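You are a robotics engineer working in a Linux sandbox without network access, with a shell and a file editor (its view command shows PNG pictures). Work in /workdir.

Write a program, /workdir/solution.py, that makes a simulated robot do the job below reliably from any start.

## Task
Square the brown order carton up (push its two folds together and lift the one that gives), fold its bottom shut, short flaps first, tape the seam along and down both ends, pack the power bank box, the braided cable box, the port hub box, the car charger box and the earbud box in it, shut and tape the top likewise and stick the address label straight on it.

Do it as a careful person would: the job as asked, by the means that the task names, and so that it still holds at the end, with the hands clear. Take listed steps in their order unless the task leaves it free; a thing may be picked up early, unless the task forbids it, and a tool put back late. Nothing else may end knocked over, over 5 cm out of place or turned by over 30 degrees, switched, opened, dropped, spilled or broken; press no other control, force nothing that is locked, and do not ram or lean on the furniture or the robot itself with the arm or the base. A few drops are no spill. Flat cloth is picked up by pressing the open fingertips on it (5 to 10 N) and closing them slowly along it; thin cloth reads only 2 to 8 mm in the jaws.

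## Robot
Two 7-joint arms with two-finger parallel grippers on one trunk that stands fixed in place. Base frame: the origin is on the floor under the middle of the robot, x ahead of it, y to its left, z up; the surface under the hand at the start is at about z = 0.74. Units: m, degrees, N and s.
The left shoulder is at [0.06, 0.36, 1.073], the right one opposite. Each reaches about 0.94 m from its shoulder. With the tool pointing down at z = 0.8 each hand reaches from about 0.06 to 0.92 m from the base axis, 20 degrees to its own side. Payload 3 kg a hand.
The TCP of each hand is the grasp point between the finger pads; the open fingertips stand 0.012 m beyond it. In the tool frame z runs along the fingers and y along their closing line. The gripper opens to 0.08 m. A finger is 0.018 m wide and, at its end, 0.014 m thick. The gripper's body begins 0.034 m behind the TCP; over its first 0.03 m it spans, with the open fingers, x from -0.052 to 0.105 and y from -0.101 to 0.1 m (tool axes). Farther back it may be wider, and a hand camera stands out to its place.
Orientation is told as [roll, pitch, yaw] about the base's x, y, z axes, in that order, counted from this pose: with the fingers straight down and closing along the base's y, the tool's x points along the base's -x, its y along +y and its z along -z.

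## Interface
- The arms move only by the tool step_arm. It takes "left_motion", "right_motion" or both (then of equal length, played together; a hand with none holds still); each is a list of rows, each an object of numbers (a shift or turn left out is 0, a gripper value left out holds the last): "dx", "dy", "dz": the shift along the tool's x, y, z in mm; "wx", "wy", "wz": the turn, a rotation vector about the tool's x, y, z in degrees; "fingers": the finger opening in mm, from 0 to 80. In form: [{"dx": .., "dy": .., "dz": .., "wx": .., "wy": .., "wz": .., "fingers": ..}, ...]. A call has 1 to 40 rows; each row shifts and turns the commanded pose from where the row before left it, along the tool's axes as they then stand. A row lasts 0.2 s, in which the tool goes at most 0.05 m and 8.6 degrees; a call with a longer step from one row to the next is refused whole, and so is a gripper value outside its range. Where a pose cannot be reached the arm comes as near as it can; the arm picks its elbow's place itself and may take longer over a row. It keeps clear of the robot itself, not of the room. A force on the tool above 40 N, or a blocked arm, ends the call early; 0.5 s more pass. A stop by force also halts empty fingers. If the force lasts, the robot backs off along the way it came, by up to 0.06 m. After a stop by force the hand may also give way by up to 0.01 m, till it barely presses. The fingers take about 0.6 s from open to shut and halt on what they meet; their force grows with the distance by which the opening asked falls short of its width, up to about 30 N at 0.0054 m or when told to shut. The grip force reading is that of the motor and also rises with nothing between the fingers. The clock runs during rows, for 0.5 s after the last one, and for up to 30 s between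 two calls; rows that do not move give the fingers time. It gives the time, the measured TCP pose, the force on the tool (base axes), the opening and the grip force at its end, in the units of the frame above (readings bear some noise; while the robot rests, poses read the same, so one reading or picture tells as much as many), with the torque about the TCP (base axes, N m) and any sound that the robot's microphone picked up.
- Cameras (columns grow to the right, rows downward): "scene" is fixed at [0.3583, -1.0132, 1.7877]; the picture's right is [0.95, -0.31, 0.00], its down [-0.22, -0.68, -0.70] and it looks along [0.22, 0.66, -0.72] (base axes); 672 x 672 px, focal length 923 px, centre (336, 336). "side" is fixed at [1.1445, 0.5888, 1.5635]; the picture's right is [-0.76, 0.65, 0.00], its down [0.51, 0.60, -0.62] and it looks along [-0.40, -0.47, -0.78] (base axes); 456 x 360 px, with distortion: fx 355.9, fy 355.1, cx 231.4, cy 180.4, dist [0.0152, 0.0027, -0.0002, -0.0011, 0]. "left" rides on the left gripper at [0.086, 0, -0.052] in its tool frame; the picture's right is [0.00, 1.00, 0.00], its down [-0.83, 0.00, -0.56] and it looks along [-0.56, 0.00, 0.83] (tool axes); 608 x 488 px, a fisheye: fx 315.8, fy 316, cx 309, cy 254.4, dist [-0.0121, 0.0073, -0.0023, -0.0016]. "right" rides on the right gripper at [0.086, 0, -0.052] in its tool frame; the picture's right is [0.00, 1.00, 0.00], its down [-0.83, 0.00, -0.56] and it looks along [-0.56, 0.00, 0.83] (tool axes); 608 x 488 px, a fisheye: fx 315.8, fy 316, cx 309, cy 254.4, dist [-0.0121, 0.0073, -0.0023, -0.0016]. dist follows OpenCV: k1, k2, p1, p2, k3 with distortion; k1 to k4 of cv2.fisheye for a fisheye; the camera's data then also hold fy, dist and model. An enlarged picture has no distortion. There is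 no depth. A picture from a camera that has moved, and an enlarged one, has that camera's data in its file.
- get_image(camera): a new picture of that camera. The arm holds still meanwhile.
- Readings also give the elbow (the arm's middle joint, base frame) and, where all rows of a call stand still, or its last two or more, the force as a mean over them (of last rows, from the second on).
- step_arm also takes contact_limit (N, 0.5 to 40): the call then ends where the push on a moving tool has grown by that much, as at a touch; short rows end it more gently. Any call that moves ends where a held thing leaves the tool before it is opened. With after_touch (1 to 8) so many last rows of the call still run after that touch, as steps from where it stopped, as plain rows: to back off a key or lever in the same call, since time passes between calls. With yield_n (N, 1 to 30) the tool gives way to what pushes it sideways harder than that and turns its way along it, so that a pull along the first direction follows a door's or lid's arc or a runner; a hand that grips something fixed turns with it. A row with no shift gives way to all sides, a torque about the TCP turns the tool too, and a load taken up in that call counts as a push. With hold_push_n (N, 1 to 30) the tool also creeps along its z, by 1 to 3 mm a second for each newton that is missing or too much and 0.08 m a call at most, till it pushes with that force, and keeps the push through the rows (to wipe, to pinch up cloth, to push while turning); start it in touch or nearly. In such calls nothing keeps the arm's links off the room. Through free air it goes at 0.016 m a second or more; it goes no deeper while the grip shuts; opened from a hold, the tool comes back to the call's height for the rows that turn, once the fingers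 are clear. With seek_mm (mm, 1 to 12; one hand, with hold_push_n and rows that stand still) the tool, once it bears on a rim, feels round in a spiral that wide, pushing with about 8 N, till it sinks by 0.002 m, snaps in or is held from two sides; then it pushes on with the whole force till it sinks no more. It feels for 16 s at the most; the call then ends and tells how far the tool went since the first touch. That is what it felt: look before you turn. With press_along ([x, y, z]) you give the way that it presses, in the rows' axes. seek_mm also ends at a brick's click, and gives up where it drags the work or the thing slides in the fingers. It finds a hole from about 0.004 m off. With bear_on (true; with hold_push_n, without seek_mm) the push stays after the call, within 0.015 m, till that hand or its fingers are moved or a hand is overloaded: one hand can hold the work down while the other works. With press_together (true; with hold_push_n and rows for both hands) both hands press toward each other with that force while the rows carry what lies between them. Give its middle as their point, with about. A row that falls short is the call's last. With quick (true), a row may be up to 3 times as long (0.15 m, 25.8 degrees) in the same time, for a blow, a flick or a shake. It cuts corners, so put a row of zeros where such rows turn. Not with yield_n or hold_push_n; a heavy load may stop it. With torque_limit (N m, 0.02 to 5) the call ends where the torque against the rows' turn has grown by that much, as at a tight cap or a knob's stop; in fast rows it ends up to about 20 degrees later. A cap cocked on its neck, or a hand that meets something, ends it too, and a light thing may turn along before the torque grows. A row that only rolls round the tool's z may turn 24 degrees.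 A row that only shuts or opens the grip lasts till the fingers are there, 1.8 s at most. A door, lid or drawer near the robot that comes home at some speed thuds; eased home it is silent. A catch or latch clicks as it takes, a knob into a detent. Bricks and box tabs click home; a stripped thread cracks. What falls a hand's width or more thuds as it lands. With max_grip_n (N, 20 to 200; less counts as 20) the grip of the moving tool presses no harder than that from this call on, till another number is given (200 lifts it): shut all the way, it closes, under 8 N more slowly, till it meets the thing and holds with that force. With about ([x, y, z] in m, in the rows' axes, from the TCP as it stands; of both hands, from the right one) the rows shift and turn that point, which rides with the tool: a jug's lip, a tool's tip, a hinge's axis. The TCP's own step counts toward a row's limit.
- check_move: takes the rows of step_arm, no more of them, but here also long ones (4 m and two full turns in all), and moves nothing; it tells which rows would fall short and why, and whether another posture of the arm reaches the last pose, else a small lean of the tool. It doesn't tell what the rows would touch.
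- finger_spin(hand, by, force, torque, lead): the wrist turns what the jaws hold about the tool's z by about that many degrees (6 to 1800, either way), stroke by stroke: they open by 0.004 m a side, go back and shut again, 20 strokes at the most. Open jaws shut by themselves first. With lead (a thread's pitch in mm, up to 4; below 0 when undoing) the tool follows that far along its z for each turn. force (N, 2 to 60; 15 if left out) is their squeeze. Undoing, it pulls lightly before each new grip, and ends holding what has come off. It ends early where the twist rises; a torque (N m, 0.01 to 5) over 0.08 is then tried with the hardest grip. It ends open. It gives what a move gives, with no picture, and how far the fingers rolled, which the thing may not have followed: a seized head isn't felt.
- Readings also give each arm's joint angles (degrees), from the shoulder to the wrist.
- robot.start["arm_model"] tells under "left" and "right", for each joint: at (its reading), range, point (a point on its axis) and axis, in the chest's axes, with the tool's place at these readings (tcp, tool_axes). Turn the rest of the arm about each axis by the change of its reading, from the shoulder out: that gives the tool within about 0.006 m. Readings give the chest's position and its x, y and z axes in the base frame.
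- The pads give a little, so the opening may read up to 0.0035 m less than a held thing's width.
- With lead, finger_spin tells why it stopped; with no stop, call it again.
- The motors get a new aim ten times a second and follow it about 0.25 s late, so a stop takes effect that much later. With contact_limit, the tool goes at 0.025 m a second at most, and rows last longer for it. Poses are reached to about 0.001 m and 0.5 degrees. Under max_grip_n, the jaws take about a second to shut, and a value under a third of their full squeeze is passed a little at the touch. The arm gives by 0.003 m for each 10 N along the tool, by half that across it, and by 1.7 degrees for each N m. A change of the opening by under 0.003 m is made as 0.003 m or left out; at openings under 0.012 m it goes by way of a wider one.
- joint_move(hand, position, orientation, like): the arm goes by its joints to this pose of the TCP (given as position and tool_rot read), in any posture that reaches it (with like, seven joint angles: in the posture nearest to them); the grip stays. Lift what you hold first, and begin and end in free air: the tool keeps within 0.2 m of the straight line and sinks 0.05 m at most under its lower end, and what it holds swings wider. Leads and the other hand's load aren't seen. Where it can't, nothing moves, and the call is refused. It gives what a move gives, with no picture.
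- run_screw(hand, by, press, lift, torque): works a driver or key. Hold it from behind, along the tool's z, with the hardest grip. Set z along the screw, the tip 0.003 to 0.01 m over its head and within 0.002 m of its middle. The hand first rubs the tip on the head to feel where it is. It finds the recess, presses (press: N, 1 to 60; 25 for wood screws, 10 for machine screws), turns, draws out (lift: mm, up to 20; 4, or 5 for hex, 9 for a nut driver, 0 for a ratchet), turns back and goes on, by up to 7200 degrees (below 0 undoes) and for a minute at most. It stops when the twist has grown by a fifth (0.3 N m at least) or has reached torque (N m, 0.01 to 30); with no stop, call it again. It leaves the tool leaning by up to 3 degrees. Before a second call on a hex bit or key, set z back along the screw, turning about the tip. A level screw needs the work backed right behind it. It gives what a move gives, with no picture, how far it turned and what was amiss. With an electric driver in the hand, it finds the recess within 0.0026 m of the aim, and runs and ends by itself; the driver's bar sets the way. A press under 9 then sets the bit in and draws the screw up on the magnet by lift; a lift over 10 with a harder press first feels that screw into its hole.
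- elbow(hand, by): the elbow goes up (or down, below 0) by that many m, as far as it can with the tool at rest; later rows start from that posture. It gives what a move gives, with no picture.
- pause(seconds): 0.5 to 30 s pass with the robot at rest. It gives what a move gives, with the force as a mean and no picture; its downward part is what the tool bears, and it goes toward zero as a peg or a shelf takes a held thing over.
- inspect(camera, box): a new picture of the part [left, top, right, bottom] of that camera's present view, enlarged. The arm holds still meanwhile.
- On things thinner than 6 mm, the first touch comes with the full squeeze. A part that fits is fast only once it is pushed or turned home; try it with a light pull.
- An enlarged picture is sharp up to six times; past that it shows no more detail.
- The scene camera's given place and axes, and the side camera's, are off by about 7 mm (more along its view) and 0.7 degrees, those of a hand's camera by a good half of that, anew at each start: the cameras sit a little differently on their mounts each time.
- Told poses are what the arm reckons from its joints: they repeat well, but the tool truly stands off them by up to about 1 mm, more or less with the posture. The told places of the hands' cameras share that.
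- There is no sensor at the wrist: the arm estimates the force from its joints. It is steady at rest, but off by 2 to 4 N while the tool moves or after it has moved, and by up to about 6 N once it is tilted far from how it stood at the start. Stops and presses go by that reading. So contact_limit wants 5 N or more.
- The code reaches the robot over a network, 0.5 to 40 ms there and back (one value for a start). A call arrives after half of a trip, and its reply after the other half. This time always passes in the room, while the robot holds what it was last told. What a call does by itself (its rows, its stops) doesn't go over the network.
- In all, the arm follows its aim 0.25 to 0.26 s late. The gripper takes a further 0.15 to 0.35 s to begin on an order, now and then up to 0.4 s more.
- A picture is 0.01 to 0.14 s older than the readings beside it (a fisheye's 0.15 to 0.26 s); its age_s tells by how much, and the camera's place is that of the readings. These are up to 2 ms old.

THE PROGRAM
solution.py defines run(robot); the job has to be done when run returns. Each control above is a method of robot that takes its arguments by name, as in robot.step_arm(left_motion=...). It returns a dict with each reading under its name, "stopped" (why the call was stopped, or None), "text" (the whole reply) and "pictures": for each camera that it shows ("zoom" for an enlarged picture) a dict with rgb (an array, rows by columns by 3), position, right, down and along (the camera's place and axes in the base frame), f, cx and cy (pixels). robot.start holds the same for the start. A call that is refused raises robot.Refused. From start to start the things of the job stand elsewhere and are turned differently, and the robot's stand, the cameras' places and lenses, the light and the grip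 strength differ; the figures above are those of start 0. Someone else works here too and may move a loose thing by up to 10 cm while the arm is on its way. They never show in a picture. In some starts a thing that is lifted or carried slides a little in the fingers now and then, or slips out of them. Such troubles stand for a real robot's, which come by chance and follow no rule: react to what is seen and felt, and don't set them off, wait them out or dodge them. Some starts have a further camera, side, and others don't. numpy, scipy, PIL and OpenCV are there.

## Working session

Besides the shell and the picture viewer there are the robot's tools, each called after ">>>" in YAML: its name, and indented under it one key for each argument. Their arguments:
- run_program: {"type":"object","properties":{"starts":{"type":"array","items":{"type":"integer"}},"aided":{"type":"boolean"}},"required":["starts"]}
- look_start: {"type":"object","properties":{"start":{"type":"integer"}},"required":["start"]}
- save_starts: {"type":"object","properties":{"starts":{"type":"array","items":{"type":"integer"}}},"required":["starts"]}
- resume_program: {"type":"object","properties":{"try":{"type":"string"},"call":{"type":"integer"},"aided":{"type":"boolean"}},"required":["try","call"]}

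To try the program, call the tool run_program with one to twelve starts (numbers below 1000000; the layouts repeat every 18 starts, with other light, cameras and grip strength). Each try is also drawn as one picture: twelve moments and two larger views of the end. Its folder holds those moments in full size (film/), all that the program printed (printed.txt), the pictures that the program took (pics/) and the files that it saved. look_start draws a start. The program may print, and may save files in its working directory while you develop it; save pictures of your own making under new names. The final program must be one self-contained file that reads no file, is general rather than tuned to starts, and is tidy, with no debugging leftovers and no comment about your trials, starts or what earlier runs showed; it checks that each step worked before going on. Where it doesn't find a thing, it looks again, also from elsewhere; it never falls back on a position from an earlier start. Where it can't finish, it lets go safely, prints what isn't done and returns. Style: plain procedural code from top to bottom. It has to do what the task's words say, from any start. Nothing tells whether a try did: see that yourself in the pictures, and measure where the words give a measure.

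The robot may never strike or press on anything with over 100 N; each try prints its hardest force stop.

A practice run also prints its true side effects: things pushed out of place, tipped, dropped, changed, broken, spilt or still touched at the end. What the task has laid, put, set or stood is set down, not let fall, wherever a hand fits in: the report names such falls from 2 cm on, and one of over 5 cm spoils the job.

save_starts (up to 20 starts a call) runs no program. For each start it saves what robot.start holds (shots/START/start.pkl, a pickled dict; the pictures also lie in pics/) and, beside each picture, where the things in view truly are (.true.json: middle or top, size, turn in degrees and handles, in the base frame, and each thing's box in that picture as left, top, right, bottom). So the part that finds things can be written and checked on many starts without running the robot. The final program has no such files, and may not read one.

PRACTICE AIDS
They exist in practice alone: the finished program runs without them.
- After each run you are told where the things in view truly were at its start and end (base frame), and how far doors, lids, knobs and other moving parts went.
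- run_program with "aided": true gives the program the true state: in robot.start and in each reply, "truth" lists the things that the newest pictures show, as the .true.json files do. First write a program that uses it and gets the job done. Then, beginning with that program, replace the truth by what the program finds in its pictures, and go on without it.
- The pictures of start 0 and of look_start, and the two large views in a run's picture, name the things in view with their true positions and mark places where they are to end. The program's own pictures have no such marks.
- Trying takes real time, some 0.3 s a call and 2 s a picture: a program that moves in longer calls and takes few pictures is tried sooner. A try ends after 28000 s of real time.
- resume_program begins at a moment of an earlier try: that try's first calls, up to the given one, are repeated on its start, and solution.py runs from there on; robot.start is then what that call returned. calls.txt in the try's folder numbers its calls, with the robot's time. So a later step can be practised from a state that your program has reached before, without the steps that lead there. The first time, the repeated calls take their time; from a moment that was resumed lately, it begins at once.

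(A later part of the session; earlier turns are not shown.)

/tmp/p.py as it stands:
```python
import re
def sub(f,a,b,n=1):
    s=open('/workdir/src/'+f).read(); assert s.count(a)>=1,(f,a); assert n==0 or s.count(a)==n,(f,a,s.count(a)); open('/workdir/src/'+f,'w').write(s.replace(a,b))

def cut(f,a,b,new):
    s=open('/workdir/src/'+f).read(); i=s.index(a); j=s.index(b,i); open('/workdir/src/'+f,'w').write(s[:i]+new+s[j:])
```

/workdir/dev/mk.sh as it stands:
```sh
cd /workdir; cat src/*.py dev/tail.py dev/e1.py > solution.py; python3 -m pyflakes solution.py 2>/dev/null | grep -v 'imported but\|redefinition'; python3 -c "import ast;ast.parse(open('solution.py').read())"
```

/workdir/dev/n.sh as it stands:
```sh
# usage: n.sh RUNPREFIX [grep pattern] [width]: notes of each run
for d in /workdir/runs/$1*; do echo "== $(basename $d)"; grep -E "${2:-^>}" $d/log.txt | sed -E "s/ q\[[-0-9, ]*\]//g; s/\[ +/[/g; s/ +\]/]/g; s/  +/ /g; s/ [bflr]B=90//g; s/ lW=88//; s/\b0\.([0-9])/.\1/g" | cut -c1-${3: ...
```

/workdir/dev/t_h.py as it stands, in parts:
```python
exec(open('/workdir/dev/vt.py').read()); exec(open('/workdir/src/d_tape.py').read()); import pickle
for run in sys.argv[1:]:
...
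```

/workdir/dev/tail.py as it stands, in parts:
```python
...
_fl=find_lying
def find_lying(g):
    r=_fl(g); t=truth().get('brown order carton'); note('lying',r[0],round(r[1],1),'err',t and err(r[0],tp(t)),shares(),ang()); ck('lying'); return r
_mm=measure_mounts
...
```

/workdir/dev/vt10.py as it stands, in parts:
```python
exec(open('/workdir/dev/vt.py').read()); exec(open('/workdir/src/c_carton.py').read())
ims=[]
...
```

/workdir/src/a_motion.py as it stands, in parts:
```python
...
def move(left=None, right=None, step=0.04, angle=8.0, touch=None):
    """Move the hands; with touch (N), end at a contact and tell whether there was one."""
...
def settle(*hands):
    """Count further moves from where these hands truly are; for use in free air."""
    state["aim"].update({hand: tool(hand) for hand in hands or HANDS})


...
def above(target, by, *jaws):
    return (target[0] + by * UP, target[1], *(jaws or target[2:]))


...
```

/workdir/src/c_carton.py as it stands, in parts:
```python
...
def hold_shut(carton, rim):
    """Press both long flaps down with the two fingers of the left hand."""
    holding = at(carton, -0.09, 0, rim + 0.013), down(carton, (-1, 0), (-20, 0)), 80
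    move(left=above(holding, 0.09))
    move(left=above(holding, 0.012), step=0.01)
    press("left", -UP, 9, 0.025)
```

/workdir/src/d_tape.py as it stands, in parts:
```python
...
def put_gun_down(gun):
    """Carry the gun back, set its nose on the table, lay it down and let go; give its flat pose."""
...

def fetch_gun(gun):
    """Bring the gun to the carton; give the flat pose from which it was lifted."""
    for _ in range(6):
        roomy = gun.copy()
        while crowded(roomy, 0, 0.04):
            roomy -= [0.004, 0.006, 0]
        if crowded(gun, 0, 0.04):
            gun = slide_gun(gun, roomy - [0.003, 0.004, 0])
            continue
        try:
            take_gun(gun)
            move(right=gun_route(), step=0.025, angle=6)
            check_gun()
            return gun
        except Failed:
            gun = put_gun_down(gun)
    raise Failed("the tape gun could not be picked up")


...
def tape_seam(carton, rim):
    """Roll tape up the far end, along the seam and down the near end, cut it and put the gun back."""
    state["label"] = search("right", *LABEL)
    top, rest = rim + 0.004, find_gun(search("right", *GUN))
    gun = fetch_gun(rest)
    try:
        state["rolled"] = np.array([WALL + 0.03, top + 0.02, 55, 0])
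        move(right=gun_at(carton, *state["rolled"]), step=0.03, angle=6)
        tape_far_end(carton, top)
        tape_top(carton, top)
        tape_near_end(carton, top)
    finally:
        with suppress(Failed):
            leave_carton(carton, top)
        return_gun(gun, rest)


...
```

>>> run_program:
  starts: [25,44,31,61,62]
  aided: false

```text
start 25: the program ran to its end; ended at 4 s after 4 calls; force stops 0; side effects: none; picture: runs/103_start25/film.png
truly, at the start (base frame, m): brown order carton middle [0.689, 0.075, 0.742], turned -79.0 degrees; power bank box middle [0.816, 0.277, 0.758], turned -7.0 degrees; brown order carton inside top [0.646, 0.066, 0.833], turned -79.0 degrees; braided cable box middle [0.851, 0.396, 0.753], turned -12.0 degrees; port hub box middle [0.799, -0.305, 0.754], turned 9.0 degrees; car charger box middle [0.655, 0.408, 0.758], turned -2.0 degrees; earbud box middle [0.69, 0.272, 0.759], turned -2.0 degrees; address label middle [0.937, -0.423, 0.815], turned -88.0 degrees; brown order carton back bottom flap middle [0.629, -0.12, 0.752], turned to 0.0 degrees (shut 90.0, open 0.0); brown order carton front bottom flap middle [0.595, 0.056, 0.742], turned to 0.0 degrees (shut 90.0, open 0.0); brown order carton back wall middle [0.724, -0.102, 0.752], turned to 178.0 degrees (shut 90.0, open 0.0); brown order carton left bottom flap middle [0.591, 0.097, 0.749], turned to 0.0 degrees (shut 90.0, open 0.0); brown order carton left wall middle [0.682, 0.114, 0.749], turned to 2.0 degrees (shut 90.0, open 0.0); red tape gun middle [0.649, -0.419, 0.769], turned 86.0 degrees; brown order carton back top flap middle [0.819, -0.083, 0.752], turned to 0.0 degrees (shut 90.0, open 0.0)
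truly, at the end (base frame, m): brown order carton middle [0.689, 0.075, 0.742], turned -79.0 degrees; power bank box middle [0.816, 0.277, 0.758], turned -7.0 degrees; brown order carton inside top [0.646, 0.066, 0.833], turned -79.0 degrees; braided cable box middle [0.851, 0.396, 0.753], turned -12.0 degrees; port hub box middle [0.799, -0.305, 0.754], turned 9.0 degrees; car charger box middle [0.655, 0.408, 0.758], turned -2.0 degrees; earbud box middle [0.69, 0.272, 0.759], turned -2.0 degrees; address label middle [0.937, -0.423, 0.815], turned -88.0 degrees; red tape gun middle [0.649, -0.419, 0.769], turned 86.0 degrees; brown order carton right bottom flap middle [0.641, -0.159, 0.745], turned to -0.0 degrees (shut 90.0, open 0.0); brown order carton back bottom flap middle [0.629, -0.12, 0.752], turned to 0.0 degrees (shut 90.0, open 0.0); brown order carton left wall middle [0.682, 0.114, 0.749], turned to 2.0 degrees (shut 90.0, open 0.0)
truly, parts that move: brown order carton back bottom flap turns from 90 (shut) to 0 (open) degrees: 0 at the start, 0 to 0 on the way, 0 at the end; brown order carton front bottom flap turns from 90 (shut) to 0 (open) degrees: 0 at the start, 0 to 0 on the way, 0 at the end; brown order carton back wall turns from 90 (shut) to 0 (open) degrees: 178 at the start, 178 to 178 on the way, 178 at the end; brown order carton left bottom flap turns from 90 (shut) to 0 (open) degrees: 0 at the start, 0 to 0 on the way, 0 at the end; brown order carton left wall turns from 90 (shut) to 0 (open) degrees: 2 at the start, 2 to 2 on the way, 2 at the end; brown order carton back top flap turns from 90 (shut) to 0 (open) degrees: 0 at the start, 0 to 0 on the way, 0 at the end; brown order carton right bottom flap turns from 90 (shut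) to 0 (open) degrees: -0 at the start, -0 to -0 on the way, -0 at the end

start 44: the program ran to its end; ended at 4 s after 4 calls; force stops 0; side effects: none; picture: runs/103_start44/film.png
truly, at the start (base frame, m): brown order carton middle [0.679, 0.081, 0.742], turned -76.0 degrees; power bank box middle [0.834, 0.283, 0.758], turned 12.0 degrees; brown order carton inside top [0.636, 0.07, 0.833], turned -76.0 degrees; braided cable box middle [0.853, 0.413, 0.753], turned -3.0 degrees; port hub box middle [0.806, -0.29, 0.754], turned -18.0 degrees; car charger box middle [0.673, 0.396, 0.758], turned 6.0 degrees; earbud box middle [0.65, 0.287, 0.759], turned -28.0 degrees; address label middle [0.929, -0.369, 0.815], turned -106.0 degrees; brown order carton right bottom flap middle [0.642, -0.155, 0.745], turned to -0.0 degrees (shut 90.0, open 0.0); red tape gun middle [0.652, -0.403, 0.769], turned 97.0 degrees; brown order carton back bottom flap middle [0.628, -0.117, 0.752], turned to 0.0 degrees (shut 90.0, open 0.0); brown order carton back wall middle [0.722, -0.094, 0.752], turned to 178.0 degrees (shut 90.0, open 0.0); brown order carton back top flap middle [0.815, -0.071, 0.752], turned to 0.0 degrees (shut 90.0, open 0.0); brown order carton front bottom flap middle [0.586, 0.058, 0.742], turned to 0.0 degrees (shut 90.0, open 0.0); brown order carton left bottom flap middle [0.58, 0.098, 0.749], turned to 0.0 degrees (shut 90.0, open 0.0); brown order carton left wall middle [0.67, 0.12, 0.749], turned to 2.0 degrees (shut 90.0, open 0.0)
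truly, at the end (base frame, m): brown order carton middle [0.679, 0.081, 0.742], turned -76.0 degrees; power bank box middle [0.834, 0.283, 0.758], turned 12.0 degrees; brown order carton inside top [0.636, 0.07, 0.833], turned -76.0 degrees; braided cable box middle [0.853, 0.413, 0.753], turned -3.0 degrees; port hub box middle [0.806, -0.29, 0.754], turned -18.0 degrees; car charger box middle [0.673, 0.396, 0.758], turned 6.0 degrees; earbud box middle [0.65, 0.287, 0.759], turned -28.0 degrees; address label middle [0.929, -0.369, 0.815], turned -106.0 degrees; red tape gun middle [0.652, -0.403, 0.769], turned 97.0 degrees; brown order carton right bottom flap middle [0.642, -0.155, 0.745], turned to -0.0 degrees (shut 90.0, open 0.0); brown order carton back bottom flap middle [0.628, -0.117, 0.752], turned to 0.0 degrees (shut 90.0, open 0.0); brown order carton left wall middle [0.67, 0.12, 0.749], turned to 2.0 degrees (shut 90.0, open 0.0)
truly, parts that move: brown order carton right bottom flap turns from 90 (shut) to 0 (open) degrees: -0 at the start, -0 to -0 on the way, -0 at the end; brown order carton back bottom flap turns from 90 (shut) to 0 (open) degrees: 0 at the start, 0 to 0 on the way, 0 at the end; brown order carton back wall turns from 90 (shut) to 0 (open) degrees: 178 at the start, 178 to 178 on the way, 178 at the end; brown order carton back top flap turns from 90 (shut) to 0 (open) degrees: 0 at the start, 0 to 0 on the way, 0 at the end; brown order carton front bottom flap turns from 90 (shut) to 0 (open) degrees: 0 at the start, 0 to 0 on the way, 0 at the end; brown order carton left bottom flap turns from 90 (shut) to 0 (open) degrees: 0 at the start, 0 to 0 on the way, 0 at the end; brown order carton left wall turns from 90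 (shut) to 0 (open) degrees: 2 at the start, 2 to 2 on the way, 2 at the end

start 31: the program ran to its end; ended at 4 s after 4 calls; force stops 0; side effects: none; picture: runs/103_start31/film.png
truly, at the start (base frame, m): brown order carton middle [0.73, 0.09, 0.742], turned -90.0 degrees; power bank box middle [0.825, 0.285, 0.758], turned 1.0 degrees; brown order carton inside top [0.685, 0.09, 0.833], turned -90.0 degrees; braided cable box middle [0.83, 0.372, 0.753], turned -1.0 degrees; port hub box middle [0.81, -0.28, 0.754], turned 1.0 degrees; car charger box middle [0.68, 0.372, 0.758], turned -2.0 degrees; earbud box middle [0.685, 0.285, 0.759], turned 2.0 degrees; address label middle [0.815, -0.405, 0.815], turned -90.0 degrees; brown order carton right bottom flap middle [0.638, -0.13, 0.745], turned to -0.0 degrees (shut 90.0, open 0.0); brown order carton back bottom flap middle [0.634, -0.09, 0.752], turned to 0.0 degrees (shut 90.0, open 0.0); red tape gun middle [0.646, -0.417, 0.769], turned 92.0 degrees; brown order carton right wall middle [0.73, -0.131, 0.745], turned to 2.0 degrees (shut 90.0, open 0.0); brown order carton back wall middle [0.73, -0.09, 0.752], turned to 178.0 degrees (shut 90.0, open 0.0); brown order carton left bottom flap middle [0.638, 0.13, 0.749], turned to 0.0 degrees (shut 90.0, open 0.0); brown order carton left wall middle [0.73, 0.13, 0.749], turned to 2.0 degrees (shut 90.0, open 0.0); brown order carton front bottom flap middle [0.634, 0.09, 0.742], turned to 0.0 degrees (shut 90.0, open 0.0)
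truly, at the end (base frame, m): brown order carton middle [0.73, 0.09, 0.742], turned -90.0 degrees; power bank box middle [0.825, 0.285, 0.758], turned 1.0 degrees; brown order carton inside top [0.685, 0.09, 0.833], turned -90.0 degrees; braided cable box middle [0.83, 0.372, 0.753], turned -1.0 degrees; port hub box middle [0.81, -0.28, 0.754], turned 1.0 degrees; car charger box middle [0.68, 0.372, 0.758], turned -2.0 degrees; earbud box middle [0.685, 0.285, 0.759], turned 2.0 degrees; address label middle [0.815, -0.405, 0.815], turned -90.0 degrees; red tape gun middle [0.646, -0.417, 0.769], turned 92.0 degrees; brown order carton left bottom flap middle [0.638, 0.13, 0.749], turned to 0.0 degrees (shut 90.0, open 0.0); brown order carton right bottom flap middle [0.638, -0.13, 0.745], turned to -0.0 degrees (shut 90.0, open 0.0)
truly, parts that move: brown order carton right bottom flap turns from 90 (shut) to 0 (open) degrees: -0 at the start, -0 to -0 on the way, -0 at the end; brown order carton back bottom flap turns from 90 (shut) to 0 (open) degrees: 0 at the start, 0 to 0 on the way, 0 at the end; brown order carton right wall turns from 90 (shut) to 0 (open) degrees: 2 at the start, 2 to 2 on the way, 2 at the end; brown order carton back wall turns from 90 (shut) to 0 (open) degrees: 178 at the start, 178 to 178 on the way, 178 at the end; brown order carton left bottom flap turns from 90 (shut) to 0 (open) degrees: 0 at the start, 0 to 0 on the way, 0 at the end; brown order carton left wall turns from 90 (shut) to 0 (open) degrees: 2 at the start, 2 to 2 on the way, 2 at the end; brown order carton front bottom flap turns from 90 (shut) to 0 (open) degrees: 0 at the start, 0 to 0 on the way, 0 at the end

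start 61: the program ran to its end; ended at 4 s after 4 calls; force stops 0; side effects: none; picture: runs/103_start61/film.png
truly, at the start (base frame, m): brown order carton middle [0.689, 0.075, 0.742], turned -79.0 degrees; power bank box middle [0.816, 0.277, 0.758], turned -7.0 degrees; brown order carton inside top [0.646, 0.066, 0.833], turned -79.0 degrees; braided cable box middle [0.851, 0.396, 0.753], turned -12.0 degrees; port hub box middle [0.799, -0.305, 0.754], turned 9.0 degrees; car charger box middle [0.655, 0.408, 0.758], turned -2.0 degrees; earbud box middle [0.69, 0.272, 0.759], turned -2.0 degrees; address label middle [0.937, -0.423, 0.815], turned -88.0 degrees; brown order carton back bottom flap middle [0.629, -0.12, 0.752], turned to 0.0 degrees (shut 90.0, open 0.0); red tape gun middle [0.649, -0.419, 0.769], turned 86.0 degrees; brown order carton back wall middle [0.724, -0.102, 0.752], turned to 178.0 degrees (shut 90.0, open 0.0); brown order carton back top flap middle [0.819, -0.083, 0.752], turned to 0.0 degrees (shut 90.0, open 0.0); brown order carton left bottom flap middle [0.591, 0.097, 0.749], turned to 0.0 degrees (shut 90.0, open 0.0); brown order carton left wall middle [0.682, 0.114, 0.749], turned to 2.0 degrees (shut 90.0, open 0.0); brown order carton front bottom flap middle [0.595, 0.056, 0.742], turned to 0.0 degrees (shut 90.0, open 0.0); brown order carton left top flap middle [0.772, 0.132, 0.749], turned to 0.0 degrees (shut 90.0, open 0.0)
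truly, at the end (base frame, m): brown order carton middle [0.689, 0.075, 0.742], turned -79.0 degrees; power bank box middle [0.816, 0.277, 0.758], turned -7.0 degrees; brown order carton inside top [0.646, 0.066, 0.833], turned -79.0 degrees; braided cable box middle [0.851, 0.396, 0.753], turned -12.0 degrees; port hub box middle [0.799, -0.305, 0.754], turned 9.0 degrees; car charger box middle [0.655, 0.408, 0.758], turned -2.0 degrees; earbud box middle [0.69, 0.272, 0.759], turned -2.0 degrees; address label middle [0.937, -0.423, 0.815], turned -88.0 degrees; red tape gun middle [0.649, -0.419, 0.769], turned 86.0 degrees; brown order carton right bottom flap middle [0.641, -0.159, 0.745], turned to -0.0 degrees (shut 90.0, open 0.0); brown order carton back bottom flap middle [0.629, -0.12, 0.752], turned to 0.0 degrees (shut 90.0, open 0.0); brown order carton left wall middle [0.682, 0.114, 0.749], turned to 2.0 degrees (shut 90.0, open 0.0)
truly, parts that move: brown order carton back bottom flap turns from 90 (shut) to 0 (open) degrees: 0 at the start, 0 to 0 on the way, 0 at the end; brown order carton back wall turns from 90 (shut) to 0 (open) degrees: 178 at the start, 178 to 178 on the way, 178 at the end; brown order carton back top flap turns from 90 (shut) to 0 (open) degrees: 0 at the start, 0 to 0 on the way, 0 at the end; brown order carton left bottom flap turns from 90 (shut) to 0 (open) degrees: 0 at the start, 0 to 0 on the way, 0 at the end; brown order carton left wall turns from 90 (shut) to 0 (open) degrees: 2 at the start, 2 to 2 on the way, 2 at the end; brown order carton front bottom flap turns from 90 (shut) to 0 (open) degrees: 0 at the start, 0 to 0 on the way, 0 at the end; brown order carton left top flap turns from 90 (shut)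 to 0 (open) degrees: 0 at the start, 0 to 0 on the way, 0 at the end; brown order carton right bottom flap turns from 90 (shut) to 0 (open) degrees: -0 at the start, -0 to -0 on the way, -0 at the end

start 62: the program ran to its end; ended at 4 s after 4 calls; force stops 0; side effects: none; picture: runs/103_start62/film.png
truly, at the start (base frame, m): brown order carton middle [0.679, 0.08, 0.742], turned -76.0 degrees; power bank box middle [0.834, 0.283, 0.758], turned 12.0 degrees; brown order carton inside top [0.636, 0.07, 0.833], turned -76.0 degrees; braided cable box middle [0.854, 0.412, 0.753], turned -3.0 degrees; port hub box middle [0.806, -0.29, 0.754], turned -18.0 degrees; car charger box middle [0.673, 0.396, 0.758], turned 6.0 degrees; earbud box middle [0.65, 0.287, 0.759], turned -28.0 degrees; address label middle [0.929, -0.37, 0.815], turned -106.0 degrees; brown order carton back bottom flap middle [0.628, -0.117, 0.752], turned to 0.0 degrees (shut 90.0, open 0.0); red tape gun middle [0.652, -0.403, 0.769], turned 97.0 degrees; brown order carton back wall middle [0.722, -0.094, 0.752], turned to 178.0 degrees (shut 90.0, open 0.0); brown order carton front bottom flap middle [0.586, 0.058, 0.742], turned to 0.0 degrees (shut 90.0, open 0.0); brown order carton back top flap middle [0.815, -0.072, 0.752], turned to 0.0 degrees (shut 90.0, open 0.0); brown order carton left bottom flap middle [0.58, 0.098, 0.749], turned to 0.0 degrees (shut 90.0, open 0.0)
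truly, at the end (base frame, m): brown order carton middle [0.679, 0.08, 0.742], turned -76.0 degrees; power bank box middle [0.834, 0.283, 0.758], turned 12.0 degrees; brown order carton inside top [0.636, 0.07, 0.833], turned -76.0 degrees; braided cable box middle [0.854, 0.412, 0.753], turned -3.0 degrees; port hub box middle [0.806, -0.29, 0.754], turned -18.0 degrees; car charger box middle [0.673, 0.396, 0.758], turned 6.0 degrees; earbud box middle [0.65, 0.287, 0.759], turned -28.0 degrees; address label middle [0.929, -0.37, 0.815], turned -106.0 degrees; red tape gun middle [0.652, -0.403, 0.769], turned 97.0 degrees; brown order carton back bottom flap middle [0.628, -0.117, 0.752], turned to 0.0 degrees (shut 90.0, open 0.0); brown order carton left wall middle [0.67, 0.119, 0.749], turned to 2.0 degrees (shut 90.0, open 0.0)
truly, parts that move: brown order carton back bottom flap turns from 90 (shut) to 0 (open) degrees: 0 at the start, 0 to 0 on the way, 0 at the end; brown order carton back wall turns from 90 (shut) to 0 (open) degrees: 178 at the start, 178 to 178 on the way, 178 at the end; brown order carton front bottom flap turns from 90 (shut) to 0 (open) degrees: 0 at the start, 0 to 0 on the way, 0 at the end; brown order carton back top flap turns from 90 (shut) to 0 (open) degrees: 0 at the start, 0 to 0 on the way, 0 at the end; brown order carton left bottom flap turns from 90 (shut) to 0 (open) degrees: 0 at the start, 0 to 0 on the way, 0 at the end; brown order carton left wall turns from 90 (shut) to 0 (open) degrees: 2 at the start, 2 to 2 on the way, 2 at the end
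```

```bash
cd /workdir && tail -4 runs/103_start25/log.txt; sed -i 's/^def find_lying(g):/def find_lying(g,**k):/; s/r=_fl(g);/r=_fl(g,**k);/' dev/tail.py && python3 - <<'EOF'
exec(open('/tmp/p.py').read())
sub('d_tape.py','''def fetch_gun(gun):
    """Bring the gun to the carton; give the flat pose from which it was lifted."""''','''def fetch_gun(gun, carton, rim):
    """Bring the gun to the carton that the left hand holds shut; give the flat pose from which it was lifted."""''')
sub('d_tape.py','''            gun = put_gun_down(gun)
    raise''','''            gun = put_gun_down(gun)
            hold_shut(carton, rim)
    raise''')
sub('d_tape.py','gun = fetch_gun(rest)','gun = fetch_gun(rest, carton, rim)')
sub('c_carton.py','''(-20, 0)), 80
    move(left=above(holding, 0.09))
''','''(-20, 0)), 80
    move(left=above(holding, 0.09))
    settle("left")
''')
EOF
sh dev/mk.sh
```

```text
    flat, _ = find_lying([2], reaches=(24, 16, 14, 14), slack=8)
              ~~~~~~~~~~^^^^^^^^^^^^^^^^^^^^^^^^^^^^^^^^^^^^^^^^
TypeError: find_lying() got an unexpected keyword argument 'reaches'
```

>>> run_program:
  starts: [25,44,31,61,62]
  aided: false

```text
start 25: the program ran to its end; ended at 1212 s after 684 calls; force stops 0; side effects: order label is still touched; picture: runs/104_start25/film.png
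truly, at the start (base frame, m): brown order carton middle [0.689, 0.075, 0.742], turned -79.0 degrees; power bank box middle [0.816, 0.277, 0.758], turned -7.0 degrees; brown order carton inside top [0.646, 0.066, 0.833], turned -79.0 degrees; braided cable box middle [0.851, 0.396, 0.753], turned -12.0 degrees; port hub box middle [0.799, -0.305, 0.754], turned 9.0 degrees; car charger box middle [0.655, 0.408, 0.758], turned -2.0 degrees; earbud box middle [0.69, 0.272, 0.759], turned -2.0 degrees; address label middle [0.937, -0.423, 0.815], turned -88.0 degrees; brown order carton back bottom flap middle [0.629, -0.12, 0.752], turned to 0.0 degrees (shut 90.0, open 0.0); brown order carton front bottom flap middle [0.595, 0.056, 0.742], turned to 0.0 degrees (shut 90.0, open 0.0); brown order carton back wall middle [0.724, -0.102, 0.752], turned to 178.0 degrees (shut 90.0, open 0.0); brown order carton left bottom flap middle [0.591, 0.097, 0.749], turned to 0.0 degrees (shut 90.0, open 0.0); brown order carton left wall middle [0.682, 0.114, 0.749], turned to 2.0 degrees (shut 90.0, open 0.0); red tape gun middle [0.649, -0.419, 0.769], turned 86.0 degrees; brown order carton back top flap middle [0.819, -0.083, 0.752], turned to 0.0 degrees (shut 90.0, open 0.0)
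truly, at the end (base frame, m): brown order carton middle [0.631, -0.125, 0.792], turned 149.0 degrees; power bank box middle [0.587, -0.005, 0.765], turned 60.0 degrees; brown order carton inside top [0.678, -0.046, 0.748], turned 149.0 degrees; braided cable box middle [0.76, -0.11, 0.76], turned 61.0 degrees; port hub box middle [0.728, -0.059, 0.761], turned -118.0 degrees; car charger box middle [0.656, -0.044, 0.761], turned 60.0 degrees; earbud box middle [0.66, -0.047, 0.798], turned 60.0 degrees; address label middle [0.577, -0.291, 1.105], turned 172.0 degrees; brown order carton front top flap middle [0.655, -0.086, 0.843], turned to 90.1 degrees (shut 90.0, open 0.0); brown order carton left top flap middle [0.749, -0.09, 0.839], turned to 89.8 degrees (shut 90.0, open 0.0); red tape gun middle [0.65, -0.413, 0.769], turned 88.0 degrees; brown order carton right top flap middle [0.603, 0.001, 0.839], turned to 89.8 degrees (shut 90.0, open 0.0); brown order carton back top flap middle [0.697, -0.003, 0.843], turned to 90.1 degrees (shut 90.0, open 0.0); brown order carton left wall middle [0.789, -0.112, 0.792], turned to 87.9 degrees (shut 90.0, open 0.0)
truly, parts that move: brown order carton back bottom flap turns from 90 (shut) to 0 (open) degrees: 0 at the start, -70.5 to 90.3 on the way, 90 at the end; brown order carton front bottom flap turns from 90 (shut) to 0 (open) degrees: 0 at the start, -71.4 to 90.3 on the way, 90 at the end; brown order carton back wall turns from 90 (shut) to 0 (open) degrees: 178 at the start, 48.2 to 178 on the way, 92.1 at the end; brown order carton left bottom flap turns from 90 (shut) to 0 (open) degrees: 0 at the start, 0 to 101.9 on the way, 89.7 at the end; brown order carton left wall turns from 90 (shut) to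 0 (open) degrees: 2 at the start, 2 to 131.8 on the way, 87.9 at the end; brown order carton back top flap turns from 90 (shut) to 0 (open) degrees: 0 at the start, -69.9 to 90.3 on the way, 90.1 at the end; brown order carton right bottom flap turns from 90 (shut) to 0 (open) degrees: -0 at the start, -0.5 to 98 on the way, 89.7 at the end; brown order carton right wall turns from 90 (shut) to 0 (open) degrees: 2 at the start, 2 to 131.8 on the way, 87.9 at the end
Not done: sticking the label on. The reason: the label is not on the lid.

start 44: the program ran to its end; ended at 1249 s after 707 calls; force stops 0; side effects: none; picture: runs/104_start44/film.png
truly, at the start (base frame, m): brown order carton middle [0.679, 0.081, 0.742], turned -76.0 degrees; power bank box middle [0.834, 0.283, 0.758], turned 12.0 degrees; brown order carton inside top [0.636, 0.07, 0.833], turned -76.0 degrees; braided cable box middle [0.853, 0.413, 0.753], turned -3.0 degrees; port hub box middle [0.806, -0.29, 0.754], turned -18.0 degrees; car charger box middle [0.673, 0.396, 0.758], turned 6.0 degrees; earbud box middle [0.65, 0.287, 0.759], turned -28.0 degrees; address label middle [0.929, -0.369, 0.815], turned -106.0 degrees; brown order carton right bottom flap middle [0.642, -0.155, 0.745], turned to -0.0 degrees (shut 90.0, open 0.0); red tape gun middle [0.652, -0.403, 0.769], turned 97.0 degrees; brown order carton back bottom flap middle [0.628, -0.117, 0.752], turned to 0.0 degrees (shut 90.0, open 0.0); brown order carton back wall middle [0.722, -0.094, 0.752], turned to 178.0 degrees (shut 90.0, open 0.0); brown order carton back top flap middle [0.815, -0.071, 0.752], turned to 0.0 degrees (shut 90.0, open 0.0); brown order carton front bottom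 flap middle [0.586, 0.058, 0.742], turned to 0.0 degrees (shut 90.0, open 0.0); brown order carton left bottom flap middle [0.58, 0.098, 0.749], turned to 0.0 degrees (shut 90.0, open 0.0); brown order carton left wall middle [0.67, 0.12, 0.749], turned to 2.0 degrees (shut 90.0, open 0.0)
truly, at the end (base frame, m): brown order carton middle [0.625, -0.127, 0.792], turned 152.0 degrees; power bank box middle [0.576, -0.005, 0.765], turned 62.0 degrees; brown order carton inside top [0.669, -0.046, 0.748], turned 152.0 degrees; braided cable box middle [0.751, -0.11, 0.76], turned 62.0 degrees; port hub box middle [0.718, -0.064, 0.761], turned -118.0 degrees; car charger box middle [0.647, -0.047, 0.761], turned 62.0 degrees; earbud box middle [0.652, -0.049, 0.798], turned 61.0 degrees; address label middle [0.69, -0.007, 0.845], turned -119.0 degrees; brown order carton front top flap middle [0.647, -0.087, 0.843], turned to 90.0 degrees (shut 90.0, open 0.0); brown order carton left top flap middle [0.743, -0.087, 0.839], turned to 89.8 degrees (shut 90.0, open 0.0); red tape gun middle [0.649, -0.403, 0.769], turned 94.0 degrees; brown order carton right top flap middle [0.592, -0.004, 0.839], turned to 89.8 degrees (shut 90.0, open 0.0); brown order carton back top flap middle [0.688, -0.004, 0.843], turned to 90.0 degrees (shut 90.0, open 0.0); brown order carton left wall middle [0.784, -0.108, 0.792], turned to 89.0 degrees (shut 90.0, open 0.0)
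truly, parts that move: brown order carton right bottom flap turns from 90 (shut) to 0 (open) degrees: -0 at the start, -0 to 98.8 on the way, 89.7 at the end; brown order carton back bottom flap turns from 90 (shut) to 0 (open) degrees: 0 at the start, -71.6 to 90.3 on the way, 90 at the end; brown order carton back wall turns from 90 (shut) to 0 (open) degrees: 178 at the start, 48.5 to 178 on the way, 91 at the end; brown order carton back top flap turns from 90 (shut) to 0 (open) degrees: 0 at the start, -71 to 90.3 on the way, 90 at the end; brown order carton front bottom flap turns from 90 (shut) to 0 (open) degrees: 0 at the start, -71.4 to 90.3 on the way, 90 at the end; brown order carton left bottom flap turns from 90 (shut) to 0 (open) degrees: 0 at the start, 0 to 103.3 on the way, 89.7 at the end; brown order carton left wall turns from 90 (shut) to 0 (open) degrees: 2 at the start, 2 to 131.5 on the way, 89 at the end; brown order carton left top flap turns from 90 (shut) to 0 (open) degrees: 0 at the start, -29.7 to 97.5 on the way, 89.8 at the end
The carton is packed, taped and labelled.

start 31: the program ran to its end; ended at 1189 s after 654 calls; force stops 0; side effects: none; picture: runs/104_start31/film.png
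truly, at the start (base frame, m): brown order carton middle [0.73, 0.09, 0.742], turned -90.0 degrees; power bank box middle [0.825, 0.285, 0.758], turned 1.0 degrees; brown order carton inside top [0.685, 0.09, 0.833], turned -90.0 degrees; braided cable box middle [0.83, 0.372, 0.753], turned -1.0 degrees; port hub box middle [0.81, -0.28, 0.754], turned 1.0 degrees; car charger box middle [0.68, 0.372, 0.758], turned -2.0 degrees; earbud box middle [0.685, 0.285, 0.759], turned 2.0 degrees; address label middle [0.815, -0.405, 0.815], turned -90.0 degrees; brown order carton right bottom flap middle [0.638, -0.13, 0.745], turned to -0.0 degrees (shut 90.0, open 0.0); brown order carton back bottom flap middle [0.634, -0.09, 0.752], turned to 0.0 degrees (shut 90.0, open 0.0); red tape gun middle [0.646, -0.417, 0.769], turned 92.0 degrees; brown order carton right wall middle [0.73, -0.131, 0.745], turned to 2.0 degrees (shut 90.0, open 0.0); brown order carton back wall middle [0.73, -0.09, 0.752], turned to 178.0 degrees (shut 90.0, open 0.0); brown order carton left bottom flap middle [0.638, 0.13, 0.749], turned to 0.0 degrees (shut 90.0, open 0.0); brown order carton left wall middle [0.73, 0.13, 0.749], turned to 2.0 degrees (shut 90.0, open 0.0); brown order carton front bottom flap middle [0.634, 0.09, 0.742], turned to 0.0 degrees (shut 90.0, open 0.0)
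truly, at the end (base frame, m): brown order carton middle [0.63, -0.119, 0.792], turned 151.0 degrees; power bank box middle [0.582, 0.002, 0.765], turned 62.0 degrees; brown order carton inside top [0.675, -0.039, 0.748], turned 151.0 degrees; braided cable box middle [0.759, -0.098, 0.76], turned 63.0 degrees; port hub box middle [0.725, -0.051, 0.761], turned -116.0 degrees; car charger box middle [0.655, -0.037, 0.761], turned 61.0 degrees; earbud box middle [0.66, -0.038, 0.798], turned 61.0 degrees; address label middle [0.695, 0.001, 0.845], turned -119.0 degrees; brown order carton front top flap middle [0.653, -0.079, 0.843], turned to 90.0 degrees (shut 90.0, open 0.0); brown order carton left top flap middle [0.747, -0.081, 0.839], turned to 89.7 degrees (shut 90.0, open 0.0); red tape gun middle [0.644, -0.417, 0.769], turned 93.0 degrees; brown order carton right top flap middle [0.598, 0.006, 0.839], turned to 89.7 degrees (shut 90.0, open 0.0); brown order carton back top flap middle [0.693, 0.004, 0.843], turned to 90.0 degrees (shut 90.0, open 0.0); brown order carton left wall middle [0.787, -0.103, 0.792], turned to 88.0 degrees (shut 90.0, open 0.0); brown order carton back wall middle [0.715, 0.044, 0.792], turned to 92.0 degrees (shut 90.0, open 0.0)
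truly, parts that move: brown order carton right bottom flap turns from 90 (shut) to 0 (open) degrees: -0 at the start, -0 to 101 on the way, 89.7 at the end; brown order carton back bottom flap turns from 90 (shut) to 0 (open) degrees: 0 at the start, -72.4 to 90.3 on the way, 90 at the end; brown order carton right wall turns from 90 (shut) to 0 (open) degrees: 2 at the start, 2 to 131.2 on the way, 88 at the end; brown order carton back wall turns from 90 (shut) to 0 (open) degrees: 178 at the start, 48.8 to 178 on the way, 92 at the end; brown order carton left bottom flap turns from 90 (shut) to 0 (open) degrees: 0 at the start, 0 to 104.2 on the way, 89.7 at the end; brown order carton left wall turns from 90 (shut) to 0 (open) degrees: 2 at the start, 2 to 131.2 on the way, 88 at the end; brown order carton front bottom flap turns from 90 (shut) to 0 (open) degrees: 0 at the start, -71.2 to 90.3 on the way, 90 at the end; brown order carton left top flap turns from 90 (shut) to 0 (open) degrees: 0 at the start, -30.3 to 101.3 on the way, 89.7 at the end
The carton is packed, taped and labelled.

start 61: the program ran to its end; ended at 1222 s after 691 calls; force stops 0; side effects: order label is still touched; order label does not stay where it was left; picture: runs/104_start61/film.png
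truly, at the start (base frame, m): brown order carton middle [0.689, 0.075, 0.742], turned -79.0 degrees; power bank box middle [0.816, 0.277, 0.758], turned -7.0 degrees; brown order carton inside top [0.646, 0.066, 0.833], turned -79.0 degrees; braided cable box middle [0.851, 0.396, 0.753], turned -12.0 degrees; port hub box middle [0.799, -0.305, 0.754], turned 9.0 degrees; car charger box middle [0.655, 0.408, 0.758], turned -2.0 degrees; earbud box middle [0.69, 0.272, 0.759], turned -2.0 degrees; address label middle [0.937, -0.423, 0.815], turned -88.0 degrees; brown order carton back bottom flap middle [0.629, -0.12, 0.752], turned to 0.0 degrees (shut 90.0, open 0.0); red tape gun middle [0.649, -0.419, 0.769], turned 86.0 degrees; brown order carton back wall middle [0.724, -0.102, 0.752], turned to 178.0 degrees (shut 90.0, open 0.0); brown order carton back top flap middle [0.819, -0.083, 0.752], turned to 0.0 degrees (shut 90.0, open 0.0); brown order carton left bottom flap middle [0.591, 0.097, 0.749], turned to 0.0 degrees (shut 90.0, open 0.0); brown order carton left wall middle [0.682, 0.114, 0.749], turned to 2.0 degrees (shut 90.0, open 0.0); brown order carton front bottom flap middle [0.595, 0.056, 0.742], turned to 0.0 degrees (shut 90.0, open 0.0); brown order carton left top flap middle [0.772, 0.132, 0.749], turned to 0.0 degrees (shut 90.0, open 0.0)
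truly, at the end (base frame, m): brown order carton middle [0.628, -0.125, 0.792], turned 150.0 degrees; power bank box middle [0.583, -0.005, 0.765], turned 60.0 degrees; brown order carton inside top [0.675, -0.045, 0.748], turned 150.0 degrees; braided cable box middle [0.756, -0.11, 0.76], turned 62.0 degrees; port hub box middle [0.724, -0.059, 0.761], turned -117.0 degrees; car charger box middle [0.651, -0.047, 0.761], turned 60.0 degrees; earbud box middle [0.655, -0.049, 0.798], turned 60.0 degrees; address label middle [0.579, -0.27, 1.103], turned -136.0 degrees; brown order carton front top flap middle [0.651, -0.085, 0.843], turned to 90.1 degrees (shut 90.0, open 0.0); brown order carton left top flap middle [0.746, -0.089, 0.839], turned to 89.8 degrees (shut 90.0, open 0.0); red tape gun middle [0.65, -0.421, 0.769], turned 87.0 degrees; brown order carton right top flap middle [0.599, 0.001, 0.839], turned to 89.8 degrees (shut 90.0, open 0.0); brown order carton back top flap middle [0.693, -0.003, 0.843], turned to 90.1 degrees (shut 90.0, open 0.0); brown order carton left wall middle [0.786, -0.11, 0.792], turned to 88.0 degrees (shut 90.0, open 0.0)
truly, parts that move: brown order carton back bottom flap turns from 90 (shut) to 0 (open) degrees: 0 at the start, -73 to 90.3 on the way, 90 at the end; brown order carton back wall turns from 90 (shut) to 0 (open) degrees: 178 at the start, 47.1 to 178 on the way, 92 at the end; brown order carton back top flap turns from 90 (shut) to 0 (open) degrees: 0 at the start, -69.6 to 90.3 on the way, 90.1 at the end; brown order carton left bottom flap turns from 90 (shut) to 0 (open) degrees: 0 at the start, 0 to 105.7 on the way, 89.7 at the end; brown order carton left wall turns from 90 (shut) to 0 (open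) degrees: 2 at the start, 2 to 132.9 on the way, 88 at the end; brown order carton front bottom flap turns from 90 (shut) to 0 (open) degrees: 0 at the start, -71.5 to 90.3 on the way, 90 at the end; brown order carton left top flap turns from 90 (shut) to 0 (open) degrees: 0 at the start, -31.6 to 99.1 on the way, 89.8 at the end; brown order carton right bottom flap turns from 90 (shut) to 0 (open) degrees: -0 at the start, -0 to 100.1 on the way, 89.7 at the end
Not done: sticking the label on. The reason: the label is not on the lid.

start 62: the program ran to its end; ended at 1303 s after 744 calls; force stops 1, the hardest at 40 N; side effects: none; picture: runs/104_start62/film.png
truly, at the start (base frame, m): brown order carton middle [0.679, 0.08, 0.742], turned -76.0 degrees; power bank box middle [0.834, 0.283, 0.758], turned 12.0 degrees; brown order carton inside top [0.636, 0.07, 0.833], turned -76.0 degrees; braided cable box middle [0.854, 0.412, 0.753], turned -3.0 degrees; port hub box middle [0.806, -0.29, 0.754], turned -18.0 degrees; car charger box middle [0.673, 0.396, 0.758], turned 6.0 degrees; earbud box middle [0.65, 0.287, 0.759], turned -28.0 degrees; address label middle [0.929, -0.37, 0.815], turned -106.0 degrees; brown order carton back bottom flap middle [0.628, -0.117, 0.752], turned to 0.0 degrees (shut 90.0, open 0.0); red tape gun middle [0.652, -0.403, 0.769], turned 97.0 degrees; brown order carton back wall middle [0.722, -0.094, 0.752], turned to 178.0 degrees (shut 90.0, open 0.0); brown order carton front bottom flap middle [0.586, 0.058, 0.742], turned to 0.0 degrees (shut 90.0, open 0.0); brown order carton back top flap middle [0.815, -0.072, 0.752], turned to 0.0 degrees (shut 90.0, open 0.0); brown order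 carton left bottom flap middle [0.58, 0.098, 0.749], turned to 0.0 degrees (shut 90.0, open 0.0)
truly, at the end (base frame, m): brown order carton middle [0.629, -0.121, 0.792], turned 151.0 degrees; power bank box middle [0.581, -0.003, 0.765], turned 62.0 degrees; brown order carton inside top [0.674, -0.041, 0.748], turned 151.0 degrees; braided cable box middle [0.759, -0.098, 0.76], turned 63.0 degrees; port hub box middle [0.724, -0.056, 0.761], turned -117.0 degrees; car charger box middle [0.653, -0.04, 0.761], turned 61.0 degrees; earbud box middle [0.656, -0.042, 0.798], turned 61.0 degrees; address label middle [0.692, -0.001, 0.845], turned -120.0 degrees; brown order carton front top flap middle [0.651, -0.082, 0.843], turned to 90.0 degrees (shut 90.0, open 0.0); brown order carton left top flap middle [0.746, -0.083, 0.839], turned to 89.8 degrees (shut 90.0, open 0.0); red tape gun middle [0.648, -0.401, 0.769], turned 96.0 degrees; brown order carton right top flap middle [0.597, 0.003, 0.839], turned to 89.8 degrees (shut 90.0, open 0.0); brown order carton back top flap middle [0.691, 0.002, 0.843], turned to 90.0 degrees (shut 90.0, open 0.0); brown order carton left wall middle [0.786, -0.104, 0.792], turned to 88.1 degrees (shut 90.0, open 0.0); brown order carton back wall middle [0.714, 0.041, 0.792], turned to 91.9 degrees (shut 90.0, open 0.0)
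truly, parts that move: brown order carton back bottom flap turns from 90 (shut) to 0 (open) degrees: 0 at the start, -70.9 to 90.3 on the way, 90 at the end; brown order carton back wall turns from 90 (shut) to 0 (open) degrees: 178 at the start, 49 to 178 on the way, 91.9 at the end; brown order carton front bottom flap turns from 90 (shut) to 0 (open) degrees: 0 at the start, -69.5 to 90.3 on the way, 90 at the end; brown order carton back top flap turns from 90 (shut) to 0 (open) degrees: 0 at the start, -71 to 90.3 on the way, 90 at the end; brown order carton left bottom flap turns from 90 (shut) to 0 (open) degrees: 0 at the start, 0 to 102.1 on the way, 89.7 at the end; brown order carton left wall turns from 90 (shut) to 0 (open) degrees: 2 at the start, 2 to 131 on the way, 88.1 at the end; brown order carton left top flap turns from 90 (shut) to 0 (open) degrees: 0 at the start, -31 to 93.6 on the way, 89.8 at the end; brown order carton front top flap turns from 90 (shut) to 0 (open) degrees: 0 at the start, -71.1 to 90.3 on the way, 90 at the end
The carton is packed, taped and labelled.
```

```bash
cd /workdir && sh dev/n.sh 104 'FAILED' 170; grep -n 'peel_label\|lay_label\|label' runs/104_start25/log.txt | tail -32 | head -22 | cut -d: -f2- | cut -c1-200; echo; grep 'peel_label\|lay_label\|label' runs/092_start7/log.txt | tail -32 | head -14 | cut -c1-140
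```

```text
== 104_start25
> 410 FAILED a move fell short (stopped in row 7 (left hand): the held thing left the tool; the commanded pose is now the measured one)
> 648 FAILED the address label was not found
> 668 FAILED the address label was not found
> 676 FAILED the label is not on the lid
== 104_start31
== 104_start44
> 150 FAILED a move fell short (stopped in row 4 (right hand): the held thing left the tool; the commanded pose is now the measured one)
> 150 FAILED the gun is not in the hand
> 454 FAILED the fingers missed the car charger box
== 104_start61
> 654 FAILED the address label was not found
> 674 FAILED the address label was not found
> 682 FAILED the label is not on the lid
== 104_start62
> 64 FAILED a move fell short (stopped in row 40 (left hand): the force on the tool passed its limit at 40 N (the readings are from after the 
> 189 FAILED a move fell short (stopped in row 10 (right hand): the held thing left the tool; the commanded pose is now the measured one)
> 189 FAILED the gun is not in the hand
> 494 FAILED a move fell short (stopped in row 6 (left hand): the held thing left the tool; the commanded pose is now the measured one)
> 530 label [ 0.939 -0.424  3.054] err  [1.0, 0.34, 0.34, 0.28]
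> 618 label [ 0.939 -0.424  3.11 ] err  [1.0, 0.38, 0.34, 0.56]
> 621 label [ 0.938 -0.425  3.019] err  [1.0, 0.44, 0.31, 0.25]
#622 peel_label:1490 t1115 R(0,-0,-0)w49.9 [ 0.888 -0.429  0.856] q[0, 56, -4, 74, 19, 20, -112] 
#623 peel_label:1492 t1117 R(-0,-1,1)w49.9 [ 0.9   -0.427  0.825] q[-1, 62, -4, 67, 18, 21, -110] 
#624 peel_label:1494 t1121 R(-1,0,-2)w49.9 [ 0.919 -0.426  0.856] q[0, 63, -5, 60, 17, 27, -108] 
#625 peel_label:1495 t1124 R(0,1,-1)w0.3 [ 0.9   -0.427  0.848] q[-1, 59, -4, 69, 17, 22, -110] 
#626 peel_label:1496 t1129 R(-1,-1,-3)w0.3 [ 0.941 -0.425  0.943] q[-1, 62, -6, 49, 14, 38, -104] 
#627 peel_label:1497 t1130 R(0,2,-3)w0.3 [ 0.941 -0.425  1.013] q[-1, 58, -6, 46, 12, 45, -103] 
#628 lay_label:1505 t1136 R(1,-1,-1)w0.3 [ 0.694 -0.004  0.988] q[78, 43, -53, 97, -5, 36, -16] 
#629 lay_label:1506 t1138 R(-0,1,0)w0.3 [ 0.694 -0.004  0.952] q[77, 46, -51, 98, -5, 33, -15] 
#630 lay_label:1507 t1144 R(-2,1,-1)w0.3 [0.663 0.013 0.879] q[80, 52, -50, 101, -3, 29, -9] 
#631 lay_label:1508 t1146 R(-1,1,-1)w30.3 [0.672 0.008 0.889] q[78, 51, -50, 100, -3, 29, -10] 
#632 lay_label:1509 t1149 R(0,-1,-1)w30.3 [0.652 0.021 0.893] q[82, 50, -51, 102, -4, 30, -8] 
#633 lay_label:1510 t1150 R(0,1,-1)w30.3 [0.634 0.03  0.948] q[87, 44, -55, 104, -5, 34, -9] 
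#634 see_label:1515 t1152 R(0,1,-1)w80.0 [ 0.698 -0.007  1.032] q[50, 39, -32, 72, 20, 74, -40] 
> 636 label None err  [0.35, 0.44, 0.41, 0.44]
> 639 label None err  [0.44, 0.38, 0.22, 0.5]
> 642 label None err  [0.44, 0.45, 0.47, 0.4]
> 645 label None err  [0.44, 0.31, 0.19, 0.43]
> 648 label None err  [0.38, 0.22, 0.22, 0.44]
> 648 FAILED the address label was not found

> 132 label [ 0.935 -0.422  2.239] err [-2.   1.   0.2] [1.0, 0.34, 0.34, 0.59]
> 565 label [ 0.935 -0.422  2.282] err [-2.2  0.7  0.3] [1.0, 0.31, 0.28, 0.44]
> 650 label [ 0.935 -0.422  2.328] err [-2.5  0.8  0.3] [1.0, 0.44, 0.41, 0.19]
> 653 label [ 0.935 -0.422  2.255] err [-1.6  1.3  0.3] [1.0, 0.41, 0.25, 0.25]
#654 peel_label:1404 t1108 R(-2,-2,-1)w49.9 [ 0.885 -0.424  0.853] q[0, 55, -4, 75, 15, 19, -107] fT=90 lB=90 lT=90 lW=88 rT=90
#655 peel_label:1406 t1111 R(-4,-1,1)w49.9 [ 0.899 -0.423  0.826] q[-1, 61, -3, 68, 15, 20, -107] fT=90 lB=90 lT=90 lW=88 rT=90
#656 peel_label:1408 t1114 R(-3,-0,-1)w49.9 [ 0.916 -0.423  0.857] q[-1, 62, -4, 62, 13, 26, -105] bT=90 lB=90 lT=90 lW=88 rT=90
#657 peel_label:1409 t1117 R(-1,-0,1)w0.3 [ 0.898 -0.423  0.848] q[-1, 58, -3, 70, 14, 21, -107] fT=90 lB=90 lT=90 lW=88 rT=90
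#658 peel_label:1410 t1122 R(-2,-3,-1)w0.3 [ 0.939 -0.422  0.944] q[-1, 61, -4, 51, 11, 37, -102] bT=90 lB=90 lT=90 lW=88 rT=90
#659 peel_label:1411 t1124 R(-1,0,-2)w0.3 [ 0.939 -0.422  1.014] q[-2, 57, -4, 48, 10, 45, -101] bT=90 lT=90 lW=88 rT=90
> 661 label w 0.0003 45.2 {'name': 'address label', 'centre': [0.963, -0.423, 0.962], 'size': [0.076, 0.114, 0.0], 'yaw': -88.0, 'tilt': 67,
#662 lay_label:1419 t1130 R(-3,-1,-2)w0.3 [ 0.688 -0.001  0.988] q[77, 41, -51, 98, -10, 37, -13] bB=90 bT=90 fT=90 lT=90 lW=88 rT=90
#663 lay_label:1420 t1132 R(-2,-0,-2)w0.3 [ 0.688 -0.001  0.952] q[76, 44, -49, 98, -9, 34, -11] bB=90 bT=90 fT=90 lT=90 lW=88 rT=90
#664 lay_label:1421 t1139 R(0,-3,-1)w0.3 [0.658 0.017 0.879] q[79, 50, -48, 101, -8, 29, -5] bB=90 bT=90 fB=90 fT=90 lT=90 rT=90
```

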